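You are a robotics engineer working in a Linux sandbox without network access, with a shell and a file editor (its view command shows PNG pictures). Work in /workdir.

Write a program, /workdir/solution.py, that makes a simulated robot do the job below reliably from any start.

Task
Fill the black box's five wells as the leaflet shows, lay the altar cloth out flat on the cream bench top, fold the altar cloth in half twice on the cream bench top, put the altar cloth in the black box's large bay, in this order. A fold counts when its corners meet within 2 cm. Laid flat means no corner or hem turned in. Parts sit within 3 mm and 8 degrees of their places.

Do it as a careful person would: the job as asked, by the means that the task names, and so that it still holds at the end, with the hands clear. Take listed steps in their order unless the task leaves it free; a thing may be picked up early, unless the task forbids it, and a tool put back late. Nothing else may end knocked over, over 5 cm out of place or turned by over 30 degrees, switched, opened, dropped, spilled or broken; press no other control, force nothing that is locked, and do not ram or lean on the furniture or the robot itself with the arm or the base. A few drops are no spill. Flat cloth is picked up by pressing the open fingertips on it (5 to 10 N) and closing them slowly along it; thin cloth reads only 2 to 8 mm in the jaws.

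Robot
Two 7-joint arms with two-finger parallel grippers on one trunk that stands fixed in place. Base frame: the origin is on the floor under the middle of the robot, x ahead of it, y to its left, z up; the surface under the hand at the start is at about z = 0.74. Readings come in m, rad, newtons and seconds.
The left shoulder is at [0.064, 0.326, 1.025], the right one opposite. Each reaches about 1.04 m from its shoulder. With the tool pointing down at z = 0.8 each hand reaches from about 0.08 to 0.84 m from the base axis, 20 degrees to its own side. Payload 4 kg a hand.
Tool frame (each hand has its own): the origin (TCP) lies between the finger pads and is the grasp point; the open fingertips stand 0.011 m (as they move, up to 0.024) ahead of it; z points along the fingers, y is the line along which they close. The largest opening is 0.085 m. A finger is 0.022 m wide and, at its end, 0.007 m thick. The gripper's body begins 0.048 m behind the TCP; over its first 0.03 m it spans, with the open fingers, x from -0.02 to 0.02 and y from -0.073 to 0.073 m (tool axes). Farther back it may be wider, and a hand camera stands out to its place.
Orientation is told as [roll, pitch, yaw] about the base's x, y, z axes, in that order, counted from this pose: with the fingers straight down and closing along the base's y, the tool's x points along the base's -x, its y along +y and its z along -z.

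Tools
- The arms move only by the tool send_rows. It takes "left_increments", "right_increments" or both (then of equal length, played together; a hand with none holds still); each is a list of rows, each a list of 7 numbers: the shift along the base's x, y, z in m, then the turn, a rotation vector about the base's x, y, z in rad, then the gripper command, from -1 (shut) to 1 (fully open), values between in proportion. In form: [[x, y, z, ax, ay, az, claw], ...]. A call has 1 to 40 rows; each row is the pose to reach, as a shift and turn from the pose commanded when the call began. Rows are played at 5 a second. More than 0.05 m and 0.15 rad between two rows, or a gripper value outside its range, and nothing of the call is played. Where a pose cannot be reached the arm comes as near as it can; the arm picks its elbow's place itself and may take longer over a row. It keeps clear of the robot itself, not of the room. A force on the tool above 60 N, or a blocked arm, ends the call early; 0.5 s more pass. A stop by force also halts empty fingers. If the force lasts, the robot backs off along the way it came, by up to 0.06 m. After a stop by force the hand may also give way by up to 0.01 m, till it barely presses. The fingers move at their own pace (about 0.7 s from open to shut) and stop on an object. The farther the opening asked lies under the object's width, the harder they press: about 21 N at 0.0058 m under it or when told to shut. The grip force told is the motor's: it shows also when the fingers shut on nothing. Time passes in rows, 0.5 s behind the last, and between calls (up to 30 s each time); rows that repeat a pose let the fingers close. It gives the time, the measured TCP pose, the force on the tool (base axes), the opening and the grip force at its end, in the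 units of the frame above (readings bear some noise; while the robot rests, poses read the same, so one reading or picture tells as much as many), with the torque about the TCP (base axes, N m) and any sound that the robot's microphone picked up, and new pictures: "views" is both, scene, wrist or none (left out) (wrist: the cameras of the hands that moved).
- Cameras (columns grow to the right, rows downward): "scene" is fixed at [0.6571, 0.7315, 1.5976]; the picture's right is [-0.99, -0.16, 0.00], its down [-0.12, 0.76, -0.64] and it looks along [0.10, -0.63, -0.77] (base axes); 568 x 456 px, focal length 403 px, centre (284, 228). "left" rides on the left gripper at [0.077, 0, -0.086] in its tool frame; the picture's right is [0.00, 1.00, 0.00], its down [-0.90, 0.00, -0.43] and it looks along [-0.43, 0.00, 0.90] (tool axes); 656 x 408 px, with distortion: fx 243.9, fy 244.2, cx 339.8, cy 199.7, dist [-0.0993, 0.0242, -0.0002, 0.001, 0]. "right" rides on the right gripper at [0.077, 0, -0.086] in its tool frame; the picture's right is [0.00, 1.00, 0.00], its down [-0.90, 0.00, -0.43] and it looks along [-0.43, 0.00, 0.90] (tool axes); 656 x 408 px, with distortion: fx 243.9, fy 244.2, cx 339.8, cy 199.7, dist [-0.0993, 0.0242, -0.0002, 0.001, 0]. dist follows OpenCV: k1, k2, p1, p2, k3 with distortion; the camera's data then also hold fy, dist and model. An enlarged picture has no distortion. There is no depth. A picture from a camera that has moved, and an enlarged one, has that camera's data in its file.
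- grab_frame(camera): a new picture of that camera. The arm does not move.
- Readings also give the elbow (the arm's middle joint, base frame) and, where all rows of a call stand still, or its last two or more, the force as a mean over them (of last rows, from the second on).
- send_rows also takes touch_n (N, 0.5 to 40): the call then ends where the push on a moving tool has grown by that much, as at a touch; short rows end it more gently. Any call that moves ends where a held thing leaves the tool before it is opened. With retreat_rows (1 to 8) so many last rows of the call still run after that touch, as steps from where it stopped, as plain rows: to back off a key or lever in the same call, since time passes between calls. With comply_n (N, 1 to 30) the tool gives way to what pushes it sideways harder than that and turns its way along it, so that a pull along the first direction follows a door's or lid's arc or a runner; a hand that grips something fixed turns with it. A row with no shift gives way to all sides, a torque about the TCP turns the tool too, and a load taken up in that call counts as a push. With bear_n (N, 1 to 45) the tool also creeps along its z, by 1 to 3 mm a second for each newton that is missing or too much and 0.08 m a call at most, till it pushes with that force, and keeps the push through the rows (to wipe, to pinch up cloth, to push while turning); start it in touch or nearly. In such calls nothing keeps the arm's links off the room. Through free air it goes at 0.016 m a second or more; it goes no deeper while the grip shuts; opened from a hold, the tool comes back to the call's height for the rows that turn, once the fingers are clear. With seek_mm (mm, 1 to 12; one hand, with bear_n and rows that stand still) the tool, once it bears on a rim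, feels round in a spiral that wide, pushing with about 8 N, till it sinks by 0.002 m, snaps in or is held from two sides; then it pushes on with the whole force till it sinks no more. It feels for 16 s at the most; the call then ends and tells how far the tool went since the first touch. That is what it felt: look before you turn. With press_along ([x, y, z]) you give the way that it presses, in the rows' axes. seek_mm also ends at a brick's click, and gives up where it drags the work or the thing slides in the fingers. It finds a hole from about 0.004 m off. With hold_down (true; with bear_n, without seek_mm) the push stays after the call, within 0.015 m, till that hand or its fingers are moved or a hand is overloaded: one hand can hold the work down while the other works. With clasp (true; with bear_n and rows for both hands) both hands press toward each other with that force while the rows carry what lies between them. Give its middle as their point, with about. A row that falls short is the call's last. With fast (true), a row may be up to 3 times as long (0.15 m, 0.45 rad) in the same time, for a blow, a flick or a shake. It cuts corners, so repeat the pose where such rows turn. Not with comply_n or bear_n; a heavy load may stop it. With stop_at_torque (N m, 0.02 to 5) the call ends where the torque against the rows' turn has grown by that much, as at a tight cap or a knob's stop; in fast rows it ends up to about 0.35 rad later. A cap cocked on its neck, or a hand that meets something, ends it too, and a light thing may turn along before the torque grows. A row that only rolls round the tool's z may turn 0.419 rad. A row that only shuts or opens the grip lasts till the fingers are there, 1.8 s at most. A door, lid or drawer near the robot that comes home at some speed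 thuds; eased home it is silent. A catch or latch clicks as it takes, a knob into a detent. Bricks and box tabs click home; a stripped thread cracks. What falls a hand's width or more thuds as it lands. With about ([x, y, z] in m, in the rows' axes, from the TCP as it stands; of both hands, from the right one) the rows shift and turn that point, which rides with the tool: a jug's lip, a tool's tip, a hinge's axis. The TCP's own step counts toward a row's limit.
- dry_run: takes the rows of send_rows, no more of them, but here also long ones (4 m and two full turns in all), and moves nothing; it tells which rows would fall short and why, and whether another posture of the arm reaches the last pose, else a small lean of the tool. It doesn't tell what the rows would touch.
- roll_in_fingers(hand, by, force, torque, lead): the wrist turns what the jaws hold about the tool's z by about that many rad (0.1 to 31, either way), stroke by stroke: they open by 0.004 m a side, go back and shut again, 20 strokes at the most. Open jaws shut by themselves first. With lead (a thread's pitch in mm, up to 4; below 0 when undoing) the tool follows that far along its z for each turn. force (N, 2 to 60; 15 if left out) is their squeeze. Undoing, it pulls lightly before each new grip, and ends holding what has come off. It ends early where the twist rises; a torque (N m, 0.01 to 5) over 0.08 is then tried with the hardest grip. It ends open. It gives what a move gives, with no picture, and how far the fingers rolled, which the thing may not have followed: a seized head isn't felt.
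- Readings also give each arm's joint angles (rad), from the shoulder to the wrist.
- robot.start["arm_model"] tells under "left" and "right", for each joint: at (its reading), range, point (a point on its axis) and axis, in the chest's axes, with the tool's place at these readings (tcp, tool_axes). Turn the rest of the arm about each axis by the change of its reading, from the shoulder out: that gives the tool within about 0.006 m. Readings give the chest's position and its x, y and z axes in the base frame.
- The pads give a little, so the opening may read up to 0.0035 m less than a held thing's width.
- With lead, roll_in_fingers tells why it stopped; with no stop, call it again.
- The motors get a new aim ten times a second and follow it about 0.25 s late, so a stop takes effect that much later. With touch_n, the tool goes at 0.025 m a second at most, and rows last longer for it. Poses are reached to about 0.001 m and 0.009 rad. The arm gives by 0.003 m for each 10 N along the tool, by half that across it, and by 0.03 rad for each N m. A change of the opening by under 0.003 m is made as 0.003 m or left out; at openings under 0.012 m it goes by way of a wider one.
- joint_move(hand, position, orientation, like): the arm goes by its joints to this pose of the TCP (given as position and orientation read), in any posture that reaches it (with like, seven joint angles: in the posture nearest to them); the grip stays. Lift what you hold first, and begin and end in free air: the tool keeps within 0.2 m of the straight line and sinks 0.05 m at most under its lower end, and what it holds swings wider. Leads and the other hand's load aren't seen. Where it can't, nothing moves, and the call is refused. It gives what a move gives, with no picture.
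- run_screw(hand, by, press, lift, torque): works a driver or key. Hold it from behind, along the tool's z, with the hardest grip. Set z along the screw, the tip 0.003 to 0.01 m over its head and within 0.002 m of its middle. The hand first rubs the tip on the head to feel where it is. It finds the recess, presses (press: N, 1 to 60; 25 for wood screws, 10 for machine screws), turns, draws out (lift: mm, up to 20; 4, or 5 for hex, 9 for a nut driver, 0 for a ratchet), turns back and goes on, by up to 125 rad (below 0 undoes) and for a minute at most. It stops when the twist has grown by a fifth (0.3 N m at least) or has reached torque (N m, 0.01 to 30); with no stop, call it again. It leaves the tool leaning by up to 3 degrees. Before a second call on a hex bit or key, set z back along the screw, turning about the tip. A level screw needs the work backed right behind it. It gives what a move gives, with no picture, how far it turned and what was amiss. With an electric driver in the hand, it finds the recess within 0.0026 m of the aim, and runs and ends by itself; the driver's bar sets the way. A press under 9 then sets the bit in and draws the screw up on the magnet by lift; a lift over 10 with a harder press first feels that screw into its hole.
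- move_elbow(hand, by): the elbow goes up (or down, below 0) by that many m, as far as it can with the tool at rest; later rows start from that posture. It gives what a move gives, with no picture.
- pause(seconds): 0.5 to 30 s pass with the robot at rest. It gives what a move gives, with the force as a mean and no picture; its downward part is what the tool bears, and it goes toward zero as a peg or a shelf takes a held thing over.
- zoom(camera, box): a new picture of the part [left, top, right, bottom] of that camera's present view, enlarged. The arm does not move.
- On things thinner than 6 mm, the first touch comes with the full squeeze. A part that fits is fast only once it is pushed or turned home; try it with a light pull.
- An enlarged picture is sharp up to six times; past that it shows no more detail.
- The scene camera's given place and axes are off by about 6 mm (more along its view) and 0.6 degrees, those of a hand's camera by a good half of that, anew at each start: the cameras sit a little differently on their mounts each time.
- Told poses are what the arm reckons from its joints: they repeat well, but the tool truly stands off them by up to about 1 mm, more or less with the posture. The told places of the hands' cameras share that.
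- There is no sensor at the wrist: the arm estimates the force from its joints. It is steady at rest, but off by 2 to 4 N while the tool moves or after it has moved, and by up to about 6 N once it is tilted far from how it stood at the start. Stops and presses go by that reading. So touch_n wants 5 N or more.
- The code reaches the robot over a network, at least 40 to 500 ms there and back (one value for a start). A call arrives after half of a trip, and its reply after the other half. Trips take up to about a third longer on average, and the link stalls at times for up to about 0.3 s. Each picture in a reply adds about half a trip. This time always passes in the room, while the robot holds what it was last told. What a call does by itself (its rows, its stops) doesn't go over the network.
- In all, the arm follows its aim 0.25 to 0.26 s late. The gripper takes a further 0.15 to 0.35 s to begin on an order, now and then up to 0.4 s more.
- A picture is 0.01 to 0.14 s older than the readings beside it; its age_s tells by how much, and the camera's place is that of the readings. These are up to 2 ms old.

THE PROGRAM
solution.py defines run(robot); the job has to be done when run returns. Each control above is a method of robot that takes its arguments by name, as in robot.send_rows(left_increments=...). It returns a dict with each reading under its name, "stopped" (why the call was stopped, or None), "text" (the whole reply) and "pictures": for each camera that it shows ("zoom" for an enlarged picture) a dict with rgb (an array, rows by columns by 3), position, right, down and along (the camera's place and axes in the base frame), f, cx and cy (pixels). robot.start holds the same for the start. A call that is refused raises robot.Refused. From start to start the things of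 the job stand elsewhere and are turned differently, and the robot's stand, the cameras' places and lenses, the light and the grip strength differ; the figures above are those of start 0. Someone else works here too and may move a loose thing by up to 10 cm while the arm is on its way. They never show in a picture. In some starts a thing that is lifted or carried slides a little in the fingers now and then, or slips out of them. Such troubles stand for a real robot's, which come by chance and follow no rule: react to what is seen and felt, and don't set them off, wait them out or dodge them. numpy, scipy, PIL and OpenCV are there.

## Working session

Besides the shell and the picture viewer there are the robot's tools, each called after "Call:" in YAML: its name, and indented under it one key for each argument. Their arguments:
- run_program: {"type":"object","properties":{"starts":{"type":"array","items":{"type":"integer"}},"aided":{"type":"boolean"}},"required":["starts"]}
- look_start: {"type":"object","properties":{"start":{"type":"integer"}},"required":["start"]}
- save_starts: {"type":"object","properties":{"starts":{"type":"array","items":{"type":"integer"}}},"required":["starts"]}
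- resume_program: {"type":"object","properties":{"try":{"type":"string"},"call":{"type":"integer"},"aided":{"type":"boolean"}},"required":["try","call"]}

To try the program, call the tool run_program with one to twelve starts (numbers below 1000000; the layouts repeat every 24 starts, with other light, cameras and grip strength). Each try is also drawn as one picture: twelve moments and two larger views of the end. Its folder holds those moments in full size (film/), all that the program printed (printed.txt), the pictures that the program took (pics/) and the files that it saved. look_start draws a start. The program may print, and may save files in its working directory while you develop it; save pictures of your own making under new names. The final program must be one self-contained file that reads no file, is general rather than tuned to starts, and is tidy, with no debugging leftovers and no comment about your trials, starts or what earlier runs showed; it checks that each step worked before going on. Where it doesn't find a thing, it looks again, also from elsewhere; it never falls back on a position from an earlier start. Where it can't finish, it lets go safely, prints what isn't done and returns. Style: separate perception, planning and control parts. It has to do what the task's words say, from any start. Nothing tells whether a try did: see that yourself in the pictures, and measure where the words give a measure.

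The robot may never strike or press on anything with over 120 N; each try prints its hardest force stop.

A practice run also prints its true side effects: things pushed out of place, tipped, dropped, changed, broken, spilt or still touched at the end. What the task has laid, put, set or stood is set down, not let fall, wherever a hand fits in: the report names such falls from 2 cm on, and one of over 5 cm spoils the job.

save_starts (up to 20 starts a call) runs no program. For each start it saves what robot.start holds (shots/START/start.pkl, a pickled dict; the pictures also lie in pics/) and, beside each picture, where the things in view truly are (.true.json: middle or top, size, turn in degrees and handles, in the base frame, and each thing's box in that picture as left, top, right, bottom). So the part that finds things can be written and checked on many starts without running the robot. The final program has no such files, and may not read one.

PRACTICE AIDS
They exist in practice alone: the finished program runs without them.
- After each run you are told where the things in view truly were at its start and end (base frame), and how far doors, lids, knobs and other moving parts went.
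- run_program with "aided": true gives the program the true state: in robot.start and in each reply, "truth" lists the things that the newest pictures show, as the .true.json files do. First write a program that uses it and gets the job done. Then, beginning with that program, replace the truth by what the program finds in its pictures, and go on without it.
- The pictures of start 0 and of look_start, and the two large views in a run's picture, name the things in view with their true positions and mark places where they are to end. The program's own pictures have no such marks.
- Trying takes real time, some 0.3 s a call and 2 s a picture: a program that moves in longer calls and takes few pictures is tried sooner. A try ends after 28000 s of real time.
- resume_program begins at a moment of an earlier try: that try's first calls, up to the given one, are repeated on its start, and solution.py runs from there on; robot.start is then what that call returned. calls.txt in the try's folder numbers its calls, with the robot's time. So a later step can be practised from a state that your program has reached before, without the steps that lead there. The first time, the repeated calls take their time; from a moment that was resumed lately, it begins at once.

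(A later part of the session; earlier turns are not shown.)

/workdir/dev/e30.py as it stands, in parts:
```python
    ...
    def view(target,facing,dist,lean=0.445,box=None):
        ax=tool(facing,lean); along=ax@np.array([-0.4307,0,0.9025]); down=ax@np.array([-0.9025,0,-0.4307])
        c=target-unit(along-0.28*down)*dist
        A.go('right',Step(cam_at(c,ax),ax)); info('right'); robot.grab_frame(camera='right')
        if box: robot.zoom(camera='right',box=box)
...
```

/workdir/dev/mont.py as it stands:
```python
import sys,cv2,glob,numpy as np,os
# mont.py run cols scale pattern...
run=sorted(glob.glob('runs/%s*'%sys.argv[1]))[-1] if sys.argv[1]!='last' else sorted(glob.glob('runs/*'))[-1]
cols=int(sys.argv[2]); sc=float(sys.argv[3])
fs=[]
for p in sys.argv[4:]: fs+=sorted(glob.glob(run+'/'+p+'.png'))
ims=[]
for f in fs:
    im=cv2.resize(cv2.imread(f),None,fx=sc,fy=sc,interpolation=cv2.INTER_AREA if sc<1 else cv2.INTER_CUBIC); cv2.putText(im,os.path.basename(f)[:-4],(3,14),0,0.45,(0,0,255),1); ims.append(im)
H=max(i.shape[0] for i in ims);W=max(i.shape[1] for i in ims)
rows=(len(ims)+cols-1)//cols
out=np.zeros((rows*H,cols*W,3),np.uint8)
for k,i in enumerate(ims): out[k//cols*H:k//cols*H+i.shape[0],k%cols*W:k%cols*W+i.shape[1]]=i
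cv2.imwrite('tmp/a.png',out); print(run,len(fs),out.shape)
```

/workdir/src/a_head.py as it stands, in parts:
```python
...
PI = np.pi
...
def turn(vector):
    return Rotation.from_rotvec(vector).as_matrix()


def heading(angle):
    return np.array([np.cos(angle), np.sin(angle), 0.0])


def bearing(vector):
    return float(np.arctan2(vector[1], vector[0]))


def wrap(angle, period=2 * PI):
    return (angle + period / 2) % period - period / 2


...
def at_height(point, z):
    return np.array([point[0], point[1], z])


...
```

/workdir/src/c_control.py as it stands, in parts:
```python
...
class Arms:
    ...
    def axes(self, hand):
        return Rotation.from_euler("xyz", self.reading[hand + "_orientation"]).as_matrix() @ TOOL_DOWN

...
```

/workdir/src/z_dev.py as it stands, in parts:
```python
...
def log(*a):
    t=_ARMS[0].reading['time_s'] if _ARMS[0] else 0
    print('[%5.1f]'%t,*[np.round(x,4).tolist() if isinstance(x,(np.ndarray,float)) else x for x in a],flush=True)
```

```bash
cd /workdir; python3 dev/mont.py 035 2 1 'pics/005*' 'pics/006*' 'pics/008*' 'pics/009*' 'pics/012*' 'pics/015*'; cat runs/035_start9/printed.txt; cat runs/035_start9/pics/009_zoom.json
```

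```text
runs/035_start9 6 (1236, 1312, 3)
[  8.6] left [0.5004, 0.2996, 1.0301] [0.028, 0.035, -0.075, 2.011, 0.096, 0.599, -0.169] [0.075, 0.335, 1.4449]
[ 17.0] right [0.4998, -0.3, 1.0302] [-0.082, 0.037, -0.185, 2.012, 0.099, 0.595, -0.166] [0.074, -0.3371, 1.4452]
[ 19.1] right [0.591, -0.363, 0.9277] [-0.155, 0.4, -0.087, 1.883, -0.021, 0.421, 0.101] [0.22, -0.3612, 1.4132]
[ 22.7] right [0.6603, -0.466, 0.9295] [-0.698, 0.911, -0.614, 1.047, 0.031, 1.243, 1.489] [0.309, -0.5469, 1.286]
[ 28.1] right [0.6611, -0.2601, 0.9281] [0.539, 0.792, 0.41, 1.194, 0.171, 1.147, -1.522] [0.3219, -0.1801, 1.3192]
[ 35.6] stop None ['right hand out of reach, approached as far as the arm can: row 15 (row 15: joint 4 at its end (1 is at the shoulder); short by 0.006 m and 0.035 rad)']
[ 35.6] right [0.5259, -0.3605, 0.8721] [-0.939, 1.288, -1.504, 2.531, 2.349, 1.41, -1.799] [0.2891, -0.661, 1.148]
[ 40.8] stop None ['right hand out of reach, approached as far as the arm can: row 16 (row 16: joint 4 at its end (1 is at the shoulder); short by 0.007 m and 0.035 rad)']
[ 40.8] right [0.6969, -0.5564, 0.8702] [-0.531, 1.414, -1.492, 0.066, 1.063, 1.878, 1.901] [0.4121, -0.5501, 1.0971]
[ 45.9] stop None ['right hand out of reach, approached as far as the arm can: row 15 (row 15: joint 4 at its end (1 is at the shoulder); short by 0.013 m and 0.052 rad)']
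[ 45.9] right [0.4789, -0.4107, 0.8229] [-1.302, 1.457, -1.515, 2.529, 2.286, 1.141, -1.061] [0.1601, -0.7349, 1.079]
[ 47.4] stop None ['right hand out of reach, approached as far as the arm can: row 1 (row 1: joint 4 at its end (1 is at the shoulder); short by 0.039 m and 0.07 rad)']
[ 47.4] right [0.4794, -0.4087, 0.8228] [-1.293, 1.456, -1.515, 2.529, 2.286, 1.148, -1.068] [0.1641, -0.734, 1.0799]
[ 49.9] right [0.5385, -0.5769, 0.8077] [-1.66, 1.719, -1.459, 2.215, 2.449, 0.777, -0.864] [0.012, -0.7439, 0.969]
[ 52.0] stop None ['right hand out of reach, approached as far as the arm can: row 3 (row 3: joint 4 at its end (1 is at the shoulder); short by 0.023 m and 0.0 rad)']
[ 52.0] right [0.4919, -0.4823, 0.8096] [-1.553, 1.89, -1.515, 2.532, 2.63, 1.215, -1.019] [0.055, -0.7321, 0.899]
[ 53.5] stop None ['right hand out of reach, approached as far as the arm can: row 1 (row 1: joint 4 at its end (1 is at the shoulder); short by 0.039 m and 0.0 rad)']
[ 53.5] right [0.4907, -0.4833, 0.8097] [-1.559, 1.888, -1.515, 2.534, 2.627, 1.213, -1.018] [0.054, -0.732, 0.9001]
[ 57.3] stop None ['right hand out of reach, approached as far as the arm can: row 9 (row 9: joint 2, 5 at its end (1 is at the shoulder); short by 0.047 m and 0.07 rad)']
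[ 57.3] right [0.6981, -0.1847, 0.8894] [-0.553, 2.197, -1.932, 2.131, 3.058, 1.283, -0.853] [0.3459, -0.5229, 0.7831]
{"position": [0.6235, -0.3629, 1.0396], "right": [0.0002, -1.0, -0.0055], "down": [-1.0, -0.0002, 0.0006], "along": [-0.0006, 0.0055, -1.0], "f": 444.4, "cx": 328.4, "cy": 354.3, "age_s": 0.035}
```

View /workdir/tmp/a.png

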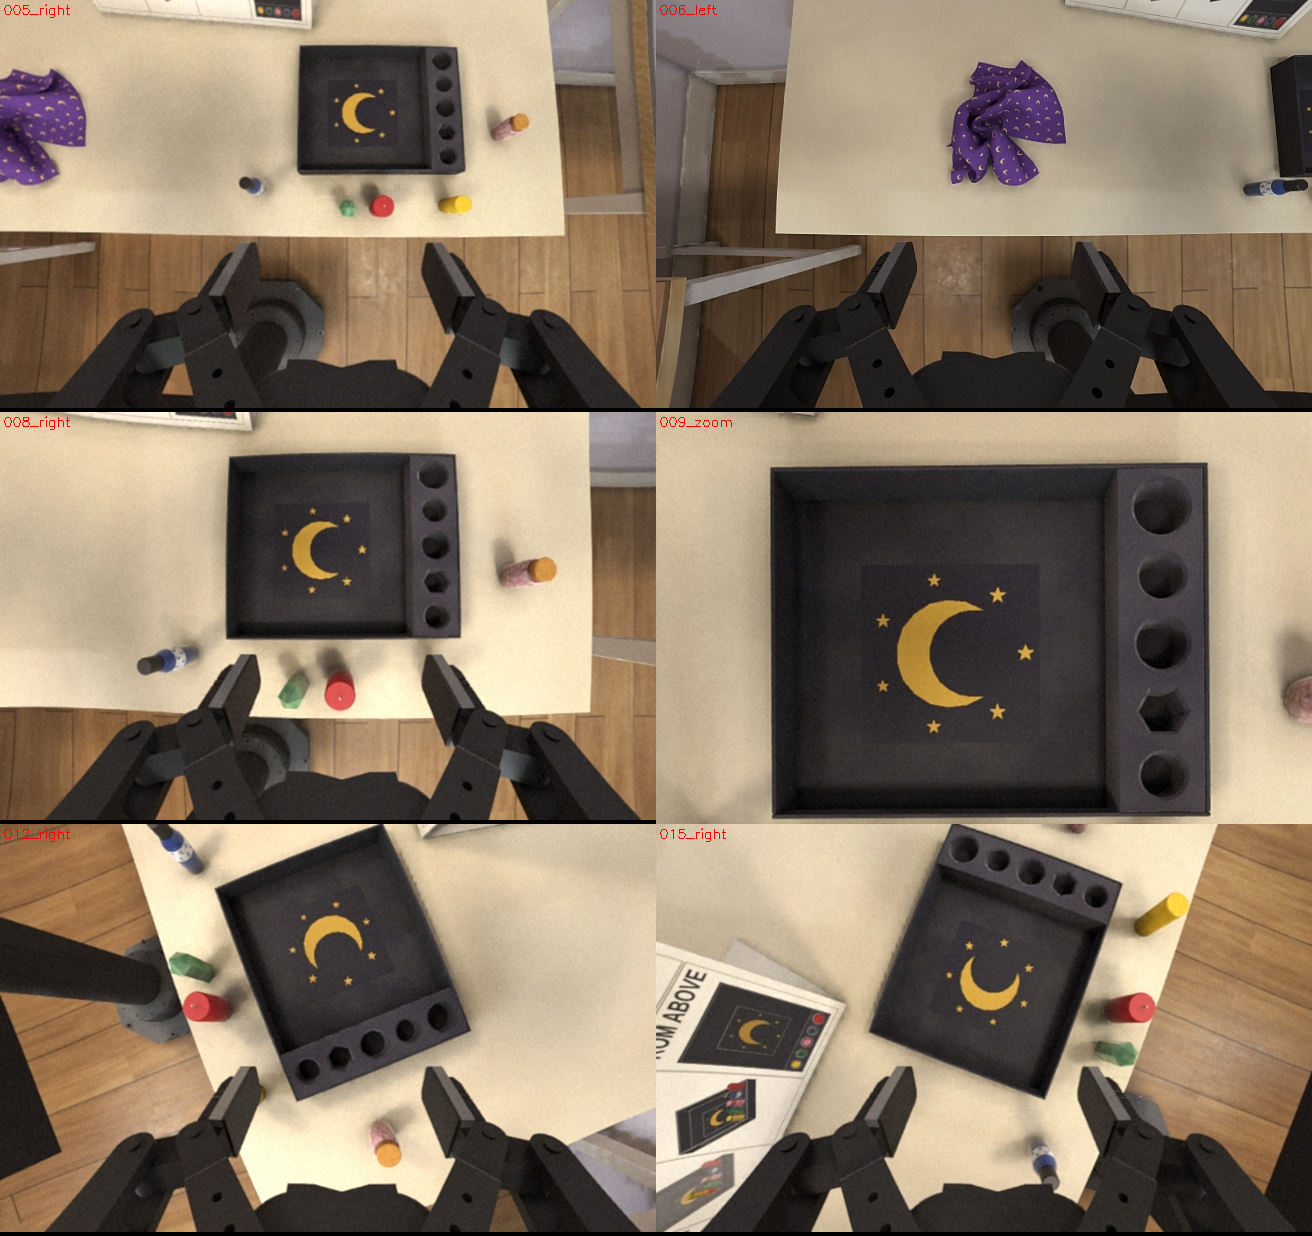

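```bash
cd /workdir; python3 dev/mont.py 035 3 0.75 'pics/018*' 'pics/021*' 'pics/022*' 'pics/025*' 'pics/026*' 'pics/028*' 'pics/031*' 'pics/032*' 'pics/035*' 'pics/036*' 'pics/038*' 'pics/039*' 'pics/042*' 'pics/043*'
```

```text
runs/035_start9 14 (1545, 1476, 3)
```

View /workdir/tmp/a.png

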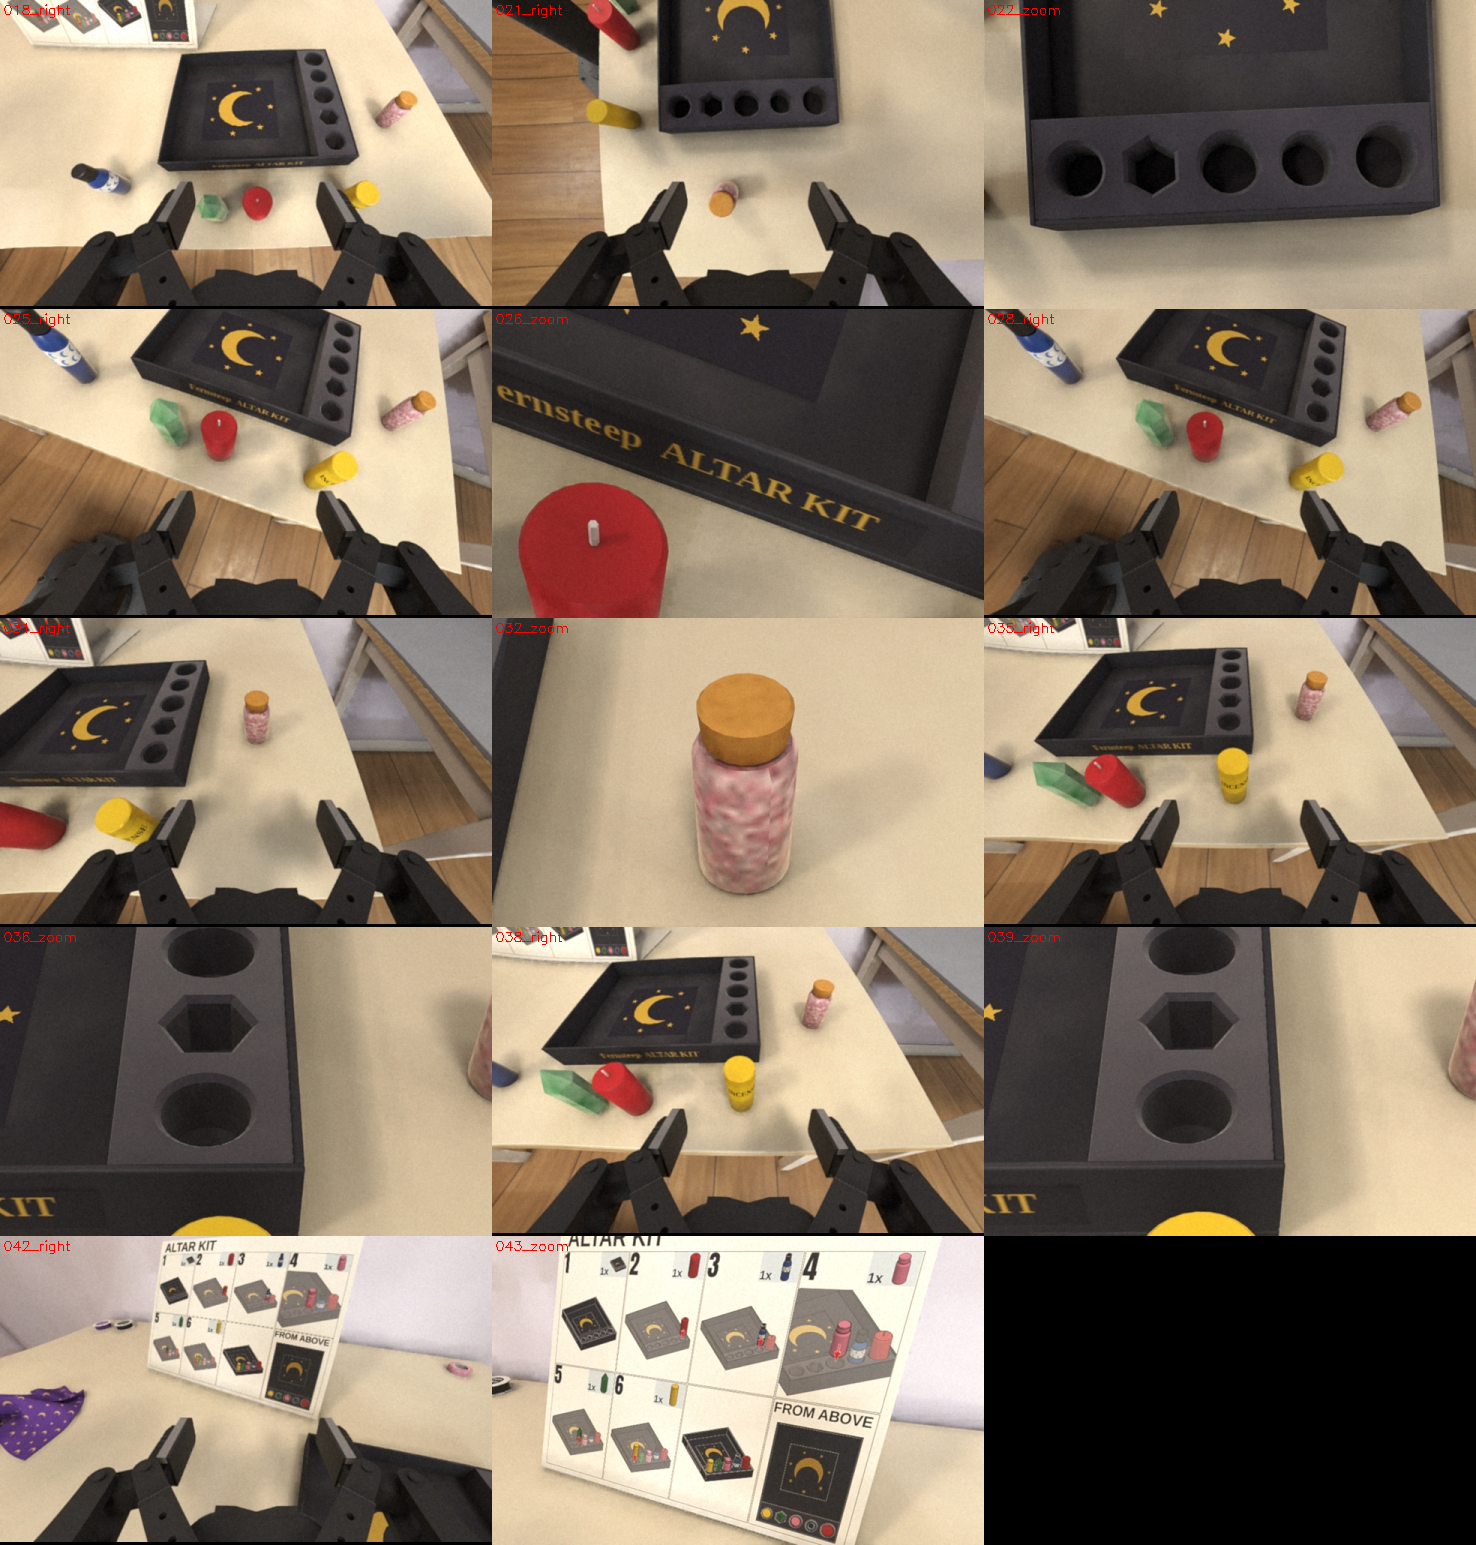

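```bash
cd /workdir; cat > src/d_view.py <<'EOF'

# ======================================================================================
# Perception: pictures and cameras
# ======================================================================================

class View:
    """A picture with its camera. `mount` corrects the told pose: a shift and a turn in camera axes."""

    def __init__(self, picture, mount=np.zeros(6)):
        self.picture = picture
        self.rgb = np.asarray(picture["rgb"])
        told = Rotation.from_matrix(np.column_stack([picture[k] for k in ("right", "down", "along")])).as_matrix()
        self.origin = np.array(picture["position"], float) + told @ mount[:3]
        self.axes = told @ turn(mount[3:])
        self.focal = np.array([picture["f"], picture.get("fy", picture["f"])], float)
        self.centre = np.array([picture["cx"], picture["cy"]], float) - 0.5
        self.dist = np.array(picture.get("dist", np.zeros(5)), float)
        self.size = np.array(self.rgb.shape[1::-1])

    def project(self, points):
        local = (np.asarray(points, float) - self.origin) @ self.axes
        flat = local[..., :2] / np.maximum(local[..., 2:], 1e-3)
        x, y = flat[..., 0], flat[..., 1]
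        k1, k2, p1, p2, k3 = self.dist
        r2 = np.minimum(x * x + y * y, 4.0)
        gain = 1 + r2 * (k1 + r2 * (k2 + r2 * k3))
        bent = np.stack([x * gain + 2 * p1 * x * y + p2 * (r2 + 2 * x * x),
                         y * gain + 2 * p2 * x * y + p1 * (r2 + 2 * y * y)], -1)
        return bent * self.focal + self.centre

    def rays(self, pixels):
        pixels = np.asarray(pixels, float)
        bent = ((pixels - self.centre) / self.focal).reshape(-1, 1, 2)
        flat = cv2.undistortPointsIter(bent, np.eye(3), self.dist, None, None, (cv2.TERM_CRITERIA_COUNT, 20, 0))
        rays = np.c_[flat[:, 0], np.ones(len(flat))] @ self.axes.T
        return (rays / np.linalg.norm(rays, axis=1, keepdims=True)).reshape(*pixels.shape[:-1], 3)

    def on_level(self, pixels, z):
        """Where the pixels' rays meet the level plane at height z."""
        rays = self.rays(pixels)
        return self.origin + rays * (z - self.origin[2]) / np.minimum(rays[..., 2:], -1e-3)

    def inside(self, pixels, margin=2):
        return np.all((pixels >= margin) & (pixels <= self.size - 1 - margin), axis=-1)

    def sample(self, image, pixels):
        """The image's values at these pixels, which come as a two-dimensional array of them."""
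        pixels = pixels.astype(np.float32)
        return cv2.remap(image, pixels[..., 0], pixels[..., 1], cv2.INTER_LINEAR)
EOF
cat > dev/L.py <<'EOF'
import json,glob,os,sys,numpy as np,cv2
def src(*names):
    g={}
    code=''.join(open('/workdir/src/'+n+'.py').read() for n in names)
    exec(compile(code,'src','exec'),g); return g
def load(path):
    p=json.load(open(path+'.json')); p['rgb']=cv2.imread(path+'.png')[...,::-1].copy(); return p
def run(prefix): return sorted(glob.glob('/workdir/runs/%s*'%prefix))[-1]
EOF
cat > dev/m1.py <<'EOF'
from L import *
globals().update(src('a_head','d_view'))
R=run('035')+'/pics/'
names=['005_right','008_right','009_zoom','012_right','015_right','018_right','021_right','022_zoom','025_right','031_right','035_right']
pics=[load(R+n) for n in names]
c0=np.array([0.701,-0.337,0.744]); yaw=np.radians(-89)
S0=np.array([c0+0.049*heading(yaw+k*2*PI/7) for k in range(7)])
obs=[]
for i,p in enumerate(pics):
    v=View(p); g=p['rgb'].astype(np.float32); gold=g[...,0]-g[...,2]
    for k,u in enumerate(v.project(S0)):
        if not v.inside(u,12): continue
        r=int(0.009*v.focal[0]/np.linalg.norm(S0[k]-v.origin))+1
        for it in range(3):
            x,y=np.round(u).astype(int); w=gold[max(y-r,0):y+r+1,max(x-r,0):x+r+1]
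            if w.shape!=(2*r+1,2*r+1): break
            w=np.clip(w-np.median(w)-0.15*(w.max()-np.median(w)),0,None); yy,xx=np.mgrid[-r:r+1,-r:r+1]
            u=np.array([x+(w*xx).sum()/w.sum(),y+(w*yy).sum()/w.sum()])
        else: obs.append((i,k,u))
print(len(obs))
for half in (0,0.5):
  for freef in (0,1):
    def res(x):
        m=x[:6]; S=x[7:].reshape(7,3); out=[]
        vs=[View(p,m) for p in pics]
        for v in vs: v.focal=v.focal*(1+x[6]*freef); v.centre=v.centre+half
        for i,k,u in obs: out.append((vs[i].project(S[k])-u)*np.linalg.norm(S[k]-vs[i].origin)/vs[i].focal[0]*1000)
        return np.r_[np.ravel(out),x[6]*0.01]
    s=least_squares(res,np.r_[np.zeros(7),S0.ravel()],loss='soft_l1',f_scale=0.3,x_scale=0.001)
    S=s.x[7:].reshape(7,3); c=S.mean(0)
    print(half,freef,'rms mm',np.sqrt(np.mean(s.fun**2)).round(3),'mount',(s.x[:3]*1000).round(2),np.degrees(s.x[3:6]).round(2),'f',s.x[6].round(4),'c',c.round(4),'r',np.linalg.norm(S-c,axis=1).round(4),np.degrees([wrap(bearing(q-c)-k*2*PI/7) for k,q in enumerate(S)]).round(1))
    r=s.fun[:-1].reshape(-1,2)
    if freef==0 and half==0:
        np.save('/workdir/tmp/mount035.npy',s.x)
        for i in range(len(pics)): print(names[i],r[[o[0]==i for o in obs]].mean(0).round(2),sum(o[0]==i for o in obs))
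EOF
cd dev; python3 m1.py
```

```text
67
0 0 rms mm 2.605 mount [ 0.05 -3.21 -4.12] [-0.17 -0.19 -0.19] f -0.0 c [ 0.7028 -0.3378  0.7439] r [0.0499 0.0492 0.0517 0.052  0.0511 0.0478 0.051 ] [-90.7 -90.6 -88.7 -90.1 -88.9 -86.4 -90.8]
005_right [-1.56  2.5 ] 7
008_right [ 0.59 -0.44] 7
009_zoom [ 0.61 -0.71] 7
012_right [0.91 0.52] 7
015_right [-0.33  0.79] 7
018_right [-0.5   0.29] 7
021_right [-0.06 -0.08] 3
022_zoom [0.05 0.53] 1
025_right [-0.54  1.17] 7
031_right [ 1.14 -1.6 ] 7
035_right [-1.36 -0.3 ] 7
0 1 rms mm 2.605 mount [ 0.1  -3.7  -2.89] [-0.26 -0.19 -0.2 ] f -0.0046 c [ 0.7028 -0.3378  0.7438] r [0.05   0.0492 0.0517 0.052  0.0511 0.0477 0.051 ] [-90.7 -90.6 -88.7 -90.1 -88.9 -86.4 -90.8]
0.5 0 rms mm 2.599 mount [ 0.17 -3.47 -4.49] [-0.34 -0.1  -0.19] f -0.0 c [ 0.7028 -0.3378  0.7438] r [0.05   0.0492 0.0517 0.0521 0.051  0.0477 0.0511] [-90.6 -90.6 -88.8 -90.1 -88.9 -86.4 -90.9]
0.5 1 rms mm 2.599 mount [ 0.18 -3.66 -4.02] [-0.37 -0.1  -0.2 ] f -0.0018 c [ 0.7028 -0.3378  0.7438] r [0.05   0.0492 0.0517 0.0521 0.051  0.0477 0.0511] [-90.6 -90.6 -88.8 -90.  -88.9 -86.4 -90.8]
```

```bash
cd /workdir/dev; python3 - <<'EOF'
import re
s=open('m1.py').read()
a=s.index('obs=[]'); b=s.index('print(len(obs))')
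s=s[:a]+'''obs=[]
for i,p in enumerate(pics):
    v=View(p); g=p['rgb'].astype(np.float32); gold=cv2.GaussianBlur(g[...,0]-g[...,2],(0,0),0.6)
    n,lab,st,cen=cv2.connectedComponentsWithStats((gold>22).astype(np.uint8))
    W=v.on_level(cen,0.744)
    for k in range(7):
        j=np.linalg.norm(W-S0[k],axis=1).argmin()
        if np.linalg.norm(W[j]-S0[k])>0.008 or not v.inside(cen[j],10): continue
        m=cv2.dilate((lab==j).astype(np.uint8),np.ones((3,3)))>0; yy,xx=np.nonzero(m); w=np.clip(gold[m]-5,0,None)
        obs.append((i,k,np.array([w@xx,w@yy])/w.sum()))
'''+s[b:]
open('m1.py','w').write(s)
EOF
python3 m1.py
```

```text
66
0 0 rms mm 0.191 mount [-0.83 -1.57 -4.58] [ 0.14 -0.06 -0.07] f 0.0 c [ 0.7018 -0.3374  0.7451] r [0.0504 0.0503 0.0505 0.0506 0.0506 0.0506 0.0505] [-89.6 -90.4 -90.  -90.  -90.  -90.  -89.8]
005_right [-0.   -0.01] 7
008_right [0.06 0.03] 7
009_zoom [ 0.03 -0.25] 7
012_right [0.17 0.11] 7
015_right [0.34 0.02] 7
018_right [-0.05  0.05] 7
021_right [-0.01  0.13] 4
022_zoom [0.06 0.5 ] 2
025_right [-0.36 -0.02] 7
031_right [-0.01 -0.1 ] 5
035_right [-0.17 -0.09] 6
0 1 rms mm 0.183 mount [-0.66 -2.49 -2.4 ] [-0.03 -0.07 -0.12] f -0.0083 c [ 0.7018 -0.3374  0.745 ] r [0.0504 0.0503 0.0505 0.0506 0.0506 0.0506 0.0505] [-89.6 -90.4 -90.  -89.9 -90.  -89.9 -89.7]
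0.5 0 rms mm 0.225 mount [-0.9  -1.62 -5.09] [ 0.01  0.05 -0.05] f 0.0 c [ 0.7018 -0.3373  0.7452] r [0.0504 0.0502 0.0505 0.0506 0.0506 0.0506 0.0505] [-89.6 -90.4 -90.1 -90.  -90.1 -90.  -89.8]
0.5 1 rms mm 0.223 mount [-0.77 -2.24 -3.64] [-0.11  0.05 -0.08] f -0.0056 c [ 0.7018 -0.3374  0.7452] r [0.0504 0.0503 0.0505 0.0506 0.0506 0.0506 0.0505] [-89.6 -90.4 -90.  -89.9 -90.1 -89.9 -89.7]
```

```bash
cd /workdir/dev; cat > m2.py <<'EOF'
from L import *
globals().update(src('a_head','d_view'))
R=run('035')+'/pics/'
x=np.load('/workdir/tmp/mount035.npy'); m=x[:6]; c=x[7:].reshape(7,3).mean(0); yaw=np.radians(-89.95)
e1=heading(yaw); e2=heading(yaw+PI/2)
def rect(n,z,a0,a1,b0,b1,res):
    v=View(load(R+n),m); A,B=np.meshgrid(np.arange(a0,a1,res),np.arange(b0,b1,res),indexing='ij')
    P=at_height(c,z)+A[...,None]*e1+B[...,None]*e2
    return v.sample(v.rgb,v.project(P))
z=float(sys.argv[1]); res=0.00015
ims=[]
for n in ('009_zoom','022_zoom','039_zoom'):
    im=rect(n,z,0.095,0.165,-0.115,0.115,res)[...,::-1].astype(np.float32)
    im=np.clip((im-15)*3.2,0,255).astype(np.uint8).copy()
    for b in np.arange(-0.11,0.111,0.01): cv2.line(im,(int((b+0.115)/res),0),(int((b+0.115)/res),12 if abs(round(b*100))%4 else 460),(0,0,255),1)
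    for a in np.arange(0.1,0.161,0.01): cv2.line(im,(0,int((a-0.095)/res)),(20 if abs(a-0.13)>1e-4 else 1600,int((a-0.095)/res)),(0,0,255),1)
    ims.append(im)
cv2.imwrite('/workdir/tmp/a.png',np.vstack(ims))
EOF
python3 m2.py 0.773
```

```text
(no output)
```

View /workdir/tmp/a.png

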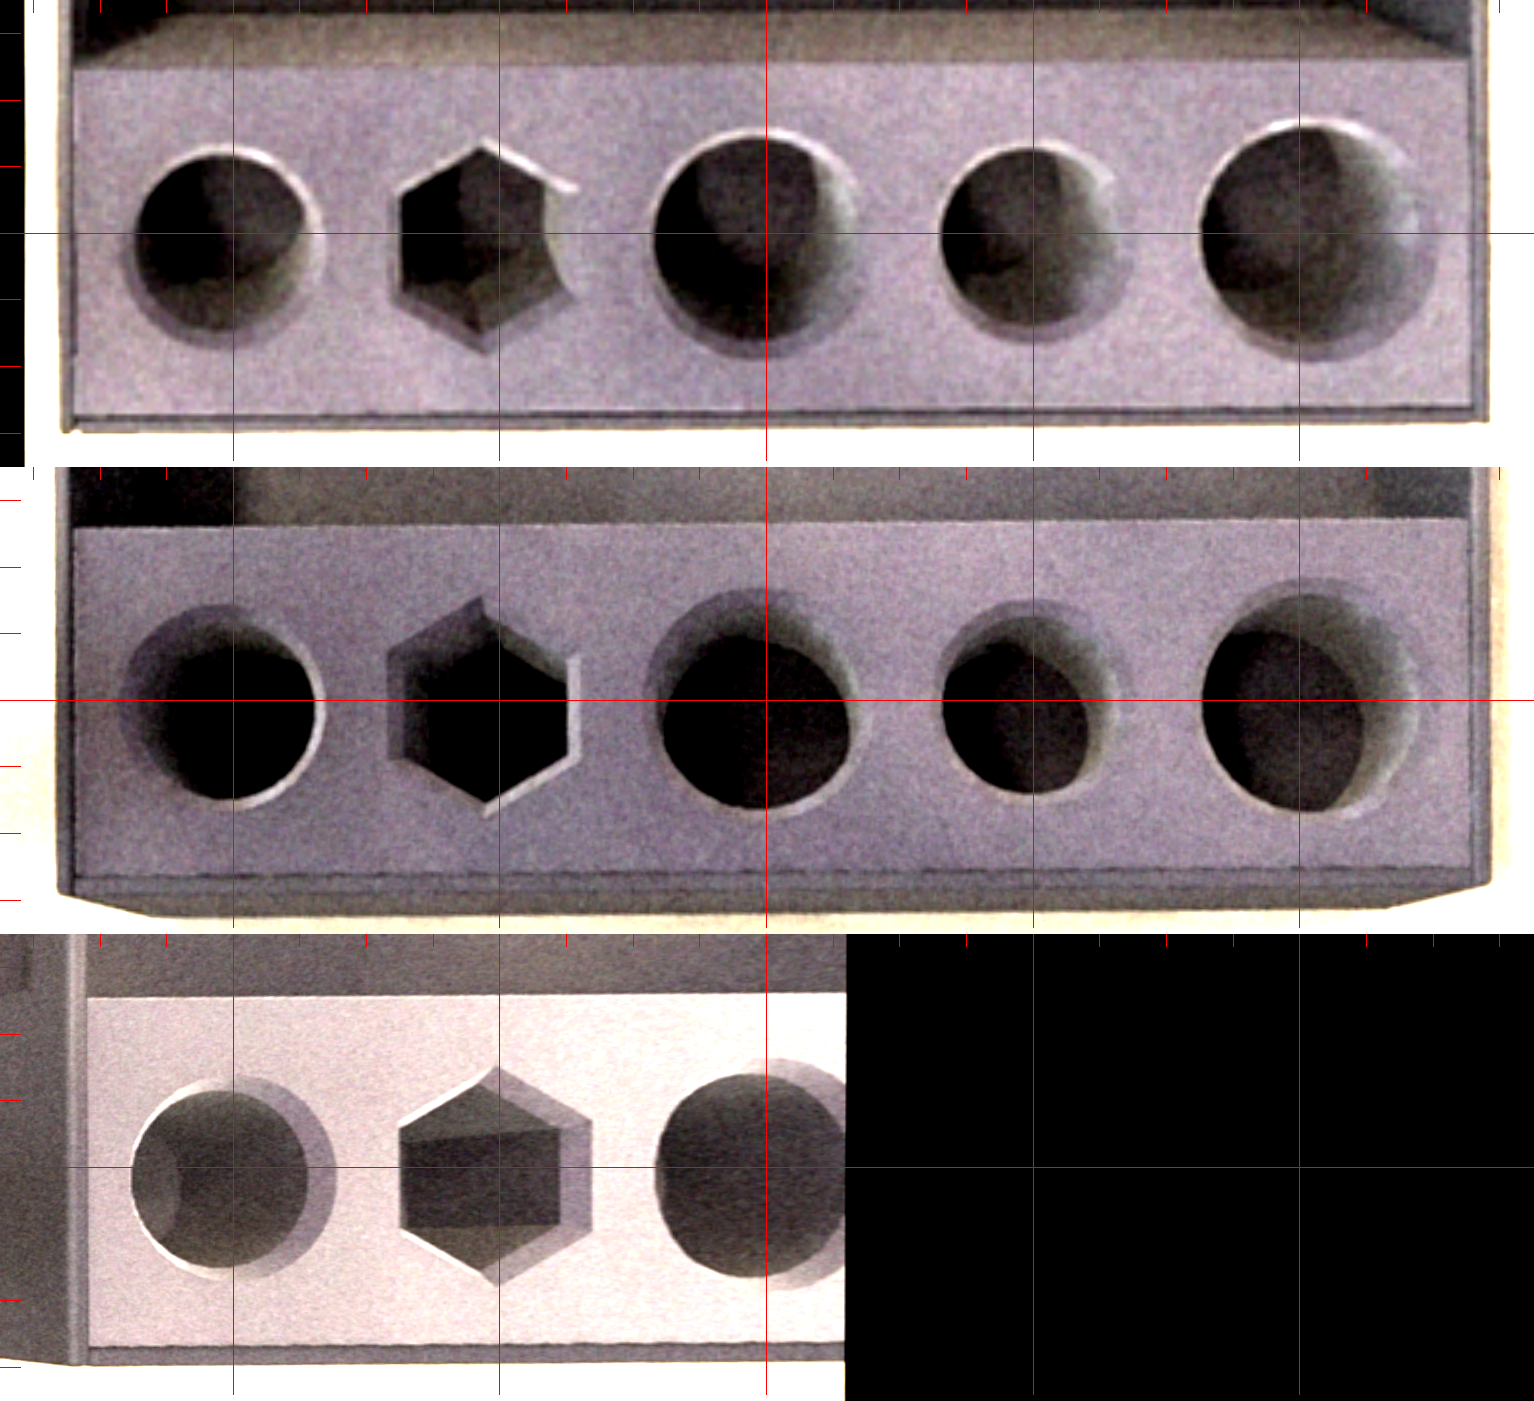

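```bash
cd /workdir; python3 - <<'EOF'
import cv2,numpy as np
rows=[]
for r in range(8):
    row=[]
    for s in range(r*3,r*3+3):
        for c in('left','right'):
            im=cv2.resize(cv2.imread(f'shots/{s}/pics/000_{c}.png'),(262,163),interpolation=cv2.INTER_AREA); cv2.putText(im,f'{s}{c[0]}',(3,155),0,0.5,(0,0,255),2); row.append(im)
    rows.append(np.hstack(row))
cv2.imwrite('tmp/a.png',np.vstack(rows))
EOF
```

```text
(no output)
```

View /workdir/tmp/a.png

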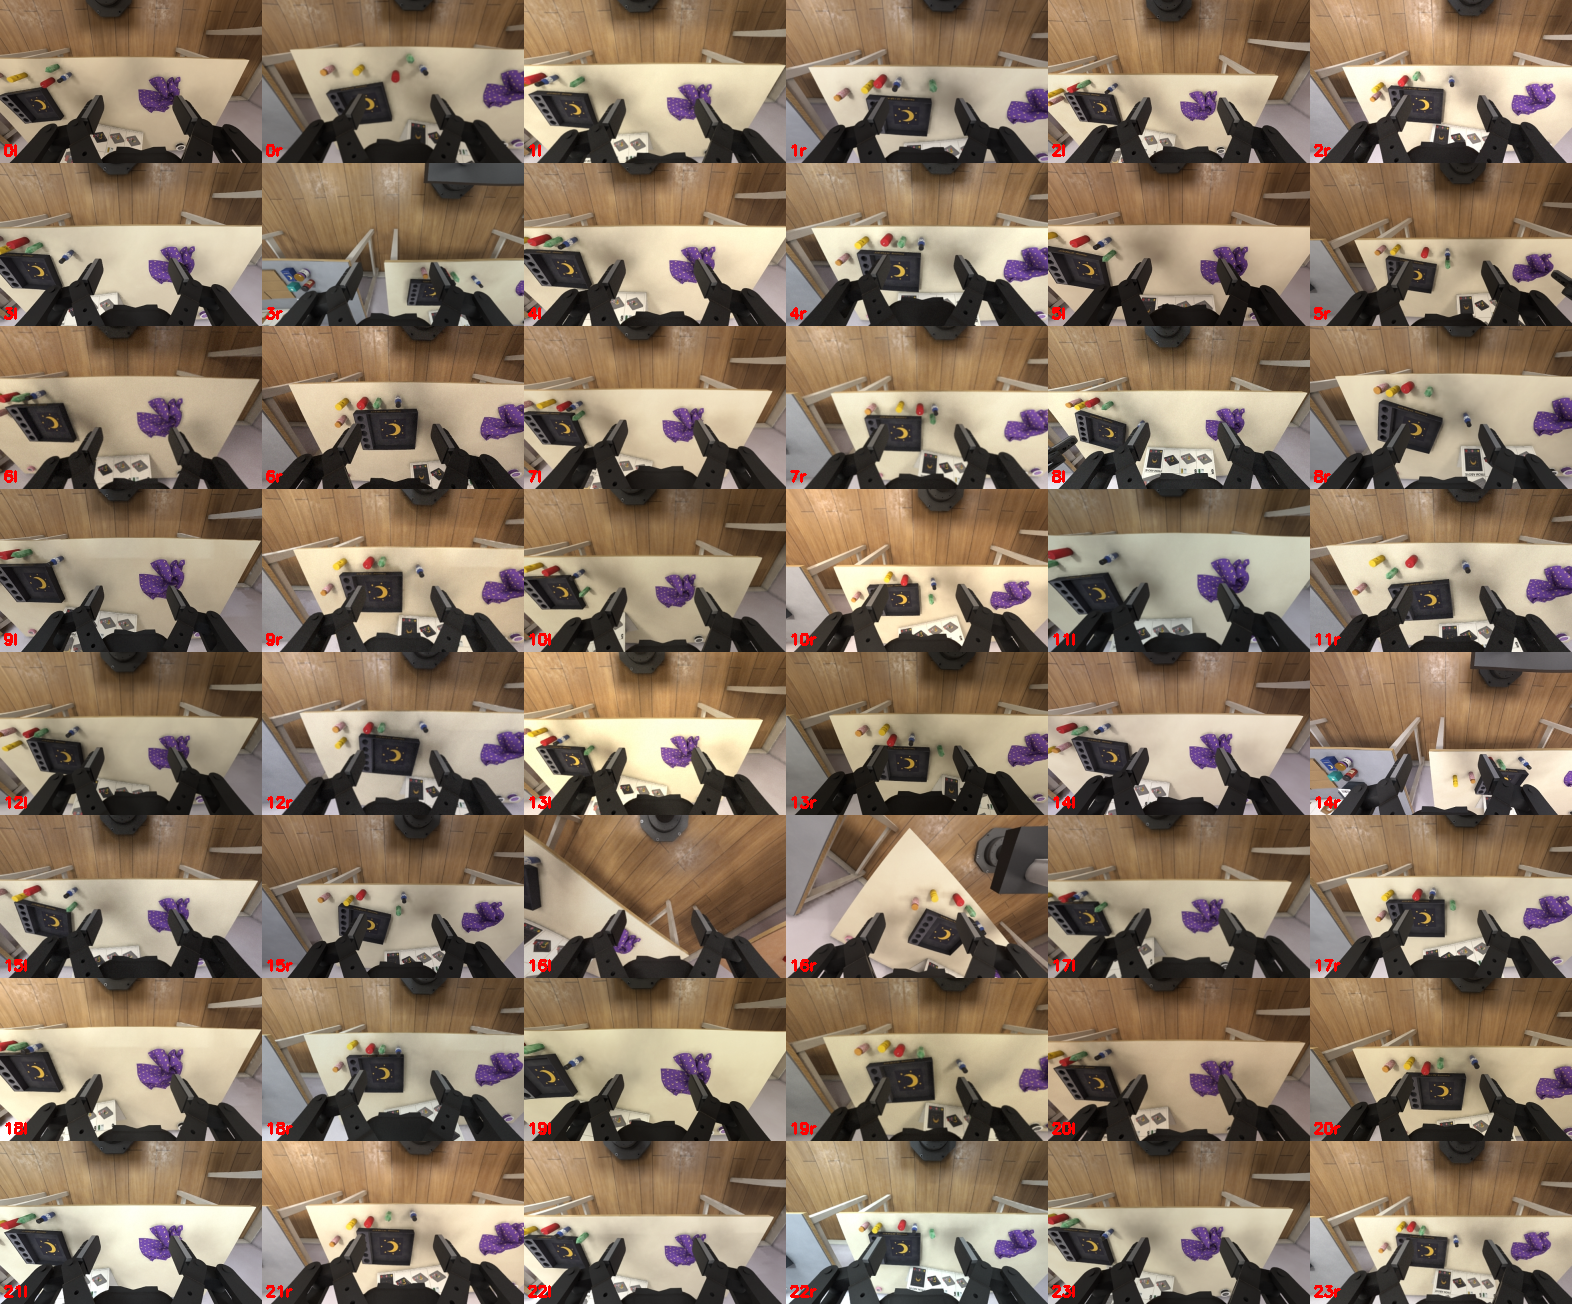

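```bash
cd /workdir/dev; cat > m3.py <<'EOF'
from L import *
globals().update(src('a_head','d_view'))
import matplotlib
EOF
python3 m3.py 2>&1 | tail -1
cat > m3.py <<'EOF'
from L import *
globals().update(src('a_head','d_view'))
def bench_colour(view):
    rgb=view.rgb[::4,::4].reshape(-1,3).astype(float)
    pale=rgb[(rgb[:,2]>0.6*rgb[:,0])&(rgb[:,2]<0.99*rgb[:,0])&(rgb[:,1]>0.8*rgb[:,0])&(rgb[:,1]>90)]
    return np.median(pale[pale[:,1]>=np.percentile(pale[:,1],55)],axis=0)
S={}
def add(n,v,P,w):
    u=v.project(np.array(P))
    if not v.inside(u,4): return
    c=v.sample(v.rgb,u[None,None])[0,0].astype(float)
    if c.max()<0.25*w[0] and c.max()-c.min()<12 and n!='box': return
    S.setdefault(n,[]).append(np.r_[np.log((c+4)/(w+4))@np.array([[1,-1,0],[0,-1,1]]).T,(c/w).max()])
for s in range(24):
    for h in('left','right'):
        v=View(load(f'/workdir/shots/{s}/pics/000_{h}')); w=bench_colour(v)
        S.setdefault('white',[]).append(w)
        for t in json.load(open(f'/workdir/shots/{s}/pics/000_{h}.true.json'))['things']:
            n=t['name']
            if 'foot_top_z' in t and n!='altar kit box' and h=='right':
                c=np.array(t['centre']); add(n+' top',v,at_height(c,t['foot_top_z'][1]-0.007),w); add(n+' low',v,at_height(c,0.755),w)
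            if n=='altar cloth': add(n,v,np.array(t['centre']),w)
            if n=='altar kit box': add('box',v,np.array(t['centre'])+[0.07,0,0],w)
        for p in([0.4,0.1,0.74],[0.4,-0.2,0.74]): add('floor',v,p,w)
for n,a in S.items():
    a=np.array(a); print('%-22s'%n,len(a),*[np.percentile(a[:,i],[0,10,50,90,100]).round(2) for i in range(3)])
EOF
python3 m3.py
```

```text
ModuleNotFoundError: No module named 'matplotlib'
white                  48 [187.  192.4 214.5 246.3 255. ] [175.  179.4 205.  229.3 254. ] [142.  152.  179.  197.3 221. ]
box                    47 [-0.08 -0.05 -0.02 -0.    0.07] [0.11 0.15 0.18 0.22 0.27] [0.21 0.27 0.29 0.33 0.35]
altar cloth            42 [-0.03  0.17  0.37  0.44  0.61] [0.02 0.47 0.83 0.95 1.14] [0.18 0.26 0.42 0.54 0.75]
floor                  93 [0.1  0.14 0.18 0.23 0.3 ] [-0.28 -0.26 -0.2  -0.13 -0.07] [0.34 0.5  0.62 0.77 0.85]
votive candle top      22 [0.61 1.06 1.17 1.22 1.26] [0.09 0.13 0.16 0.18 0.21] [0.7  0.76 0.88 0.96 0.98]
votive candle low      22 [1.06 1.12 1.19 1.23 1.27] [0.01 0.05 0.11 0.15 0.18] [0.63 0.64 0.76 0.82 0.91]
moon oil bottle low    24 [-0.23 -0.12 -0.06 -0.04 -0.03] [0.09 0.12 0.17 0.41 0.59] [0.42 0.53 0.82 1.11 1.29]
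rose salt jar top      24 [0.23 0.24 0.26 0.28 0.31] [-0.59 -0.56 -0.53 -0.45 -0.4 ] [0.59 0.81 0.97 1.01 1.02]
rose salt jar low      24 [0.17 0.18 0.21 0.25 0.27] [0.02 0.07 0.09 0.13 0.14] [0.57 0.59 0.76 0.82 0.91]
jade point top         24 [-0.41 -0.39 -0.33 -0.23 -0.03] [-0.2  -0.18 -0.14 -0.12 -0.05] [0.59 0.65 0.77 0.88 0.9 ]
jade point low         24 [-0.52 -0.47 -0.36 -0.25 -0.18] [-0.33 -0.26 -0.22 -0.13 -0.12] [0.43 0.51 0.65 0.76 0.82]
incense tube top       23 [-0.03  0.02  0.1   0.12  0.13] [-1.2  -1.17 -1.03 -0.85 -0.77] [0.98 1.01 1.1  1.14 1.15]
incense tube low       23 [0.1  0.12 0.14 0.18 0.23] [-1.37 -1.23 -1.15 -1.06 -1.01] [0.62 0.68 0.84 0.94 1.03]
moon oil bottle top    4 [-0.05 -0.04 -0.03 -0.03 -0.03] [0.09 0.09 0.12 0.15 0.15] [0.29 0.3  0.31 0.38 0.41]
```

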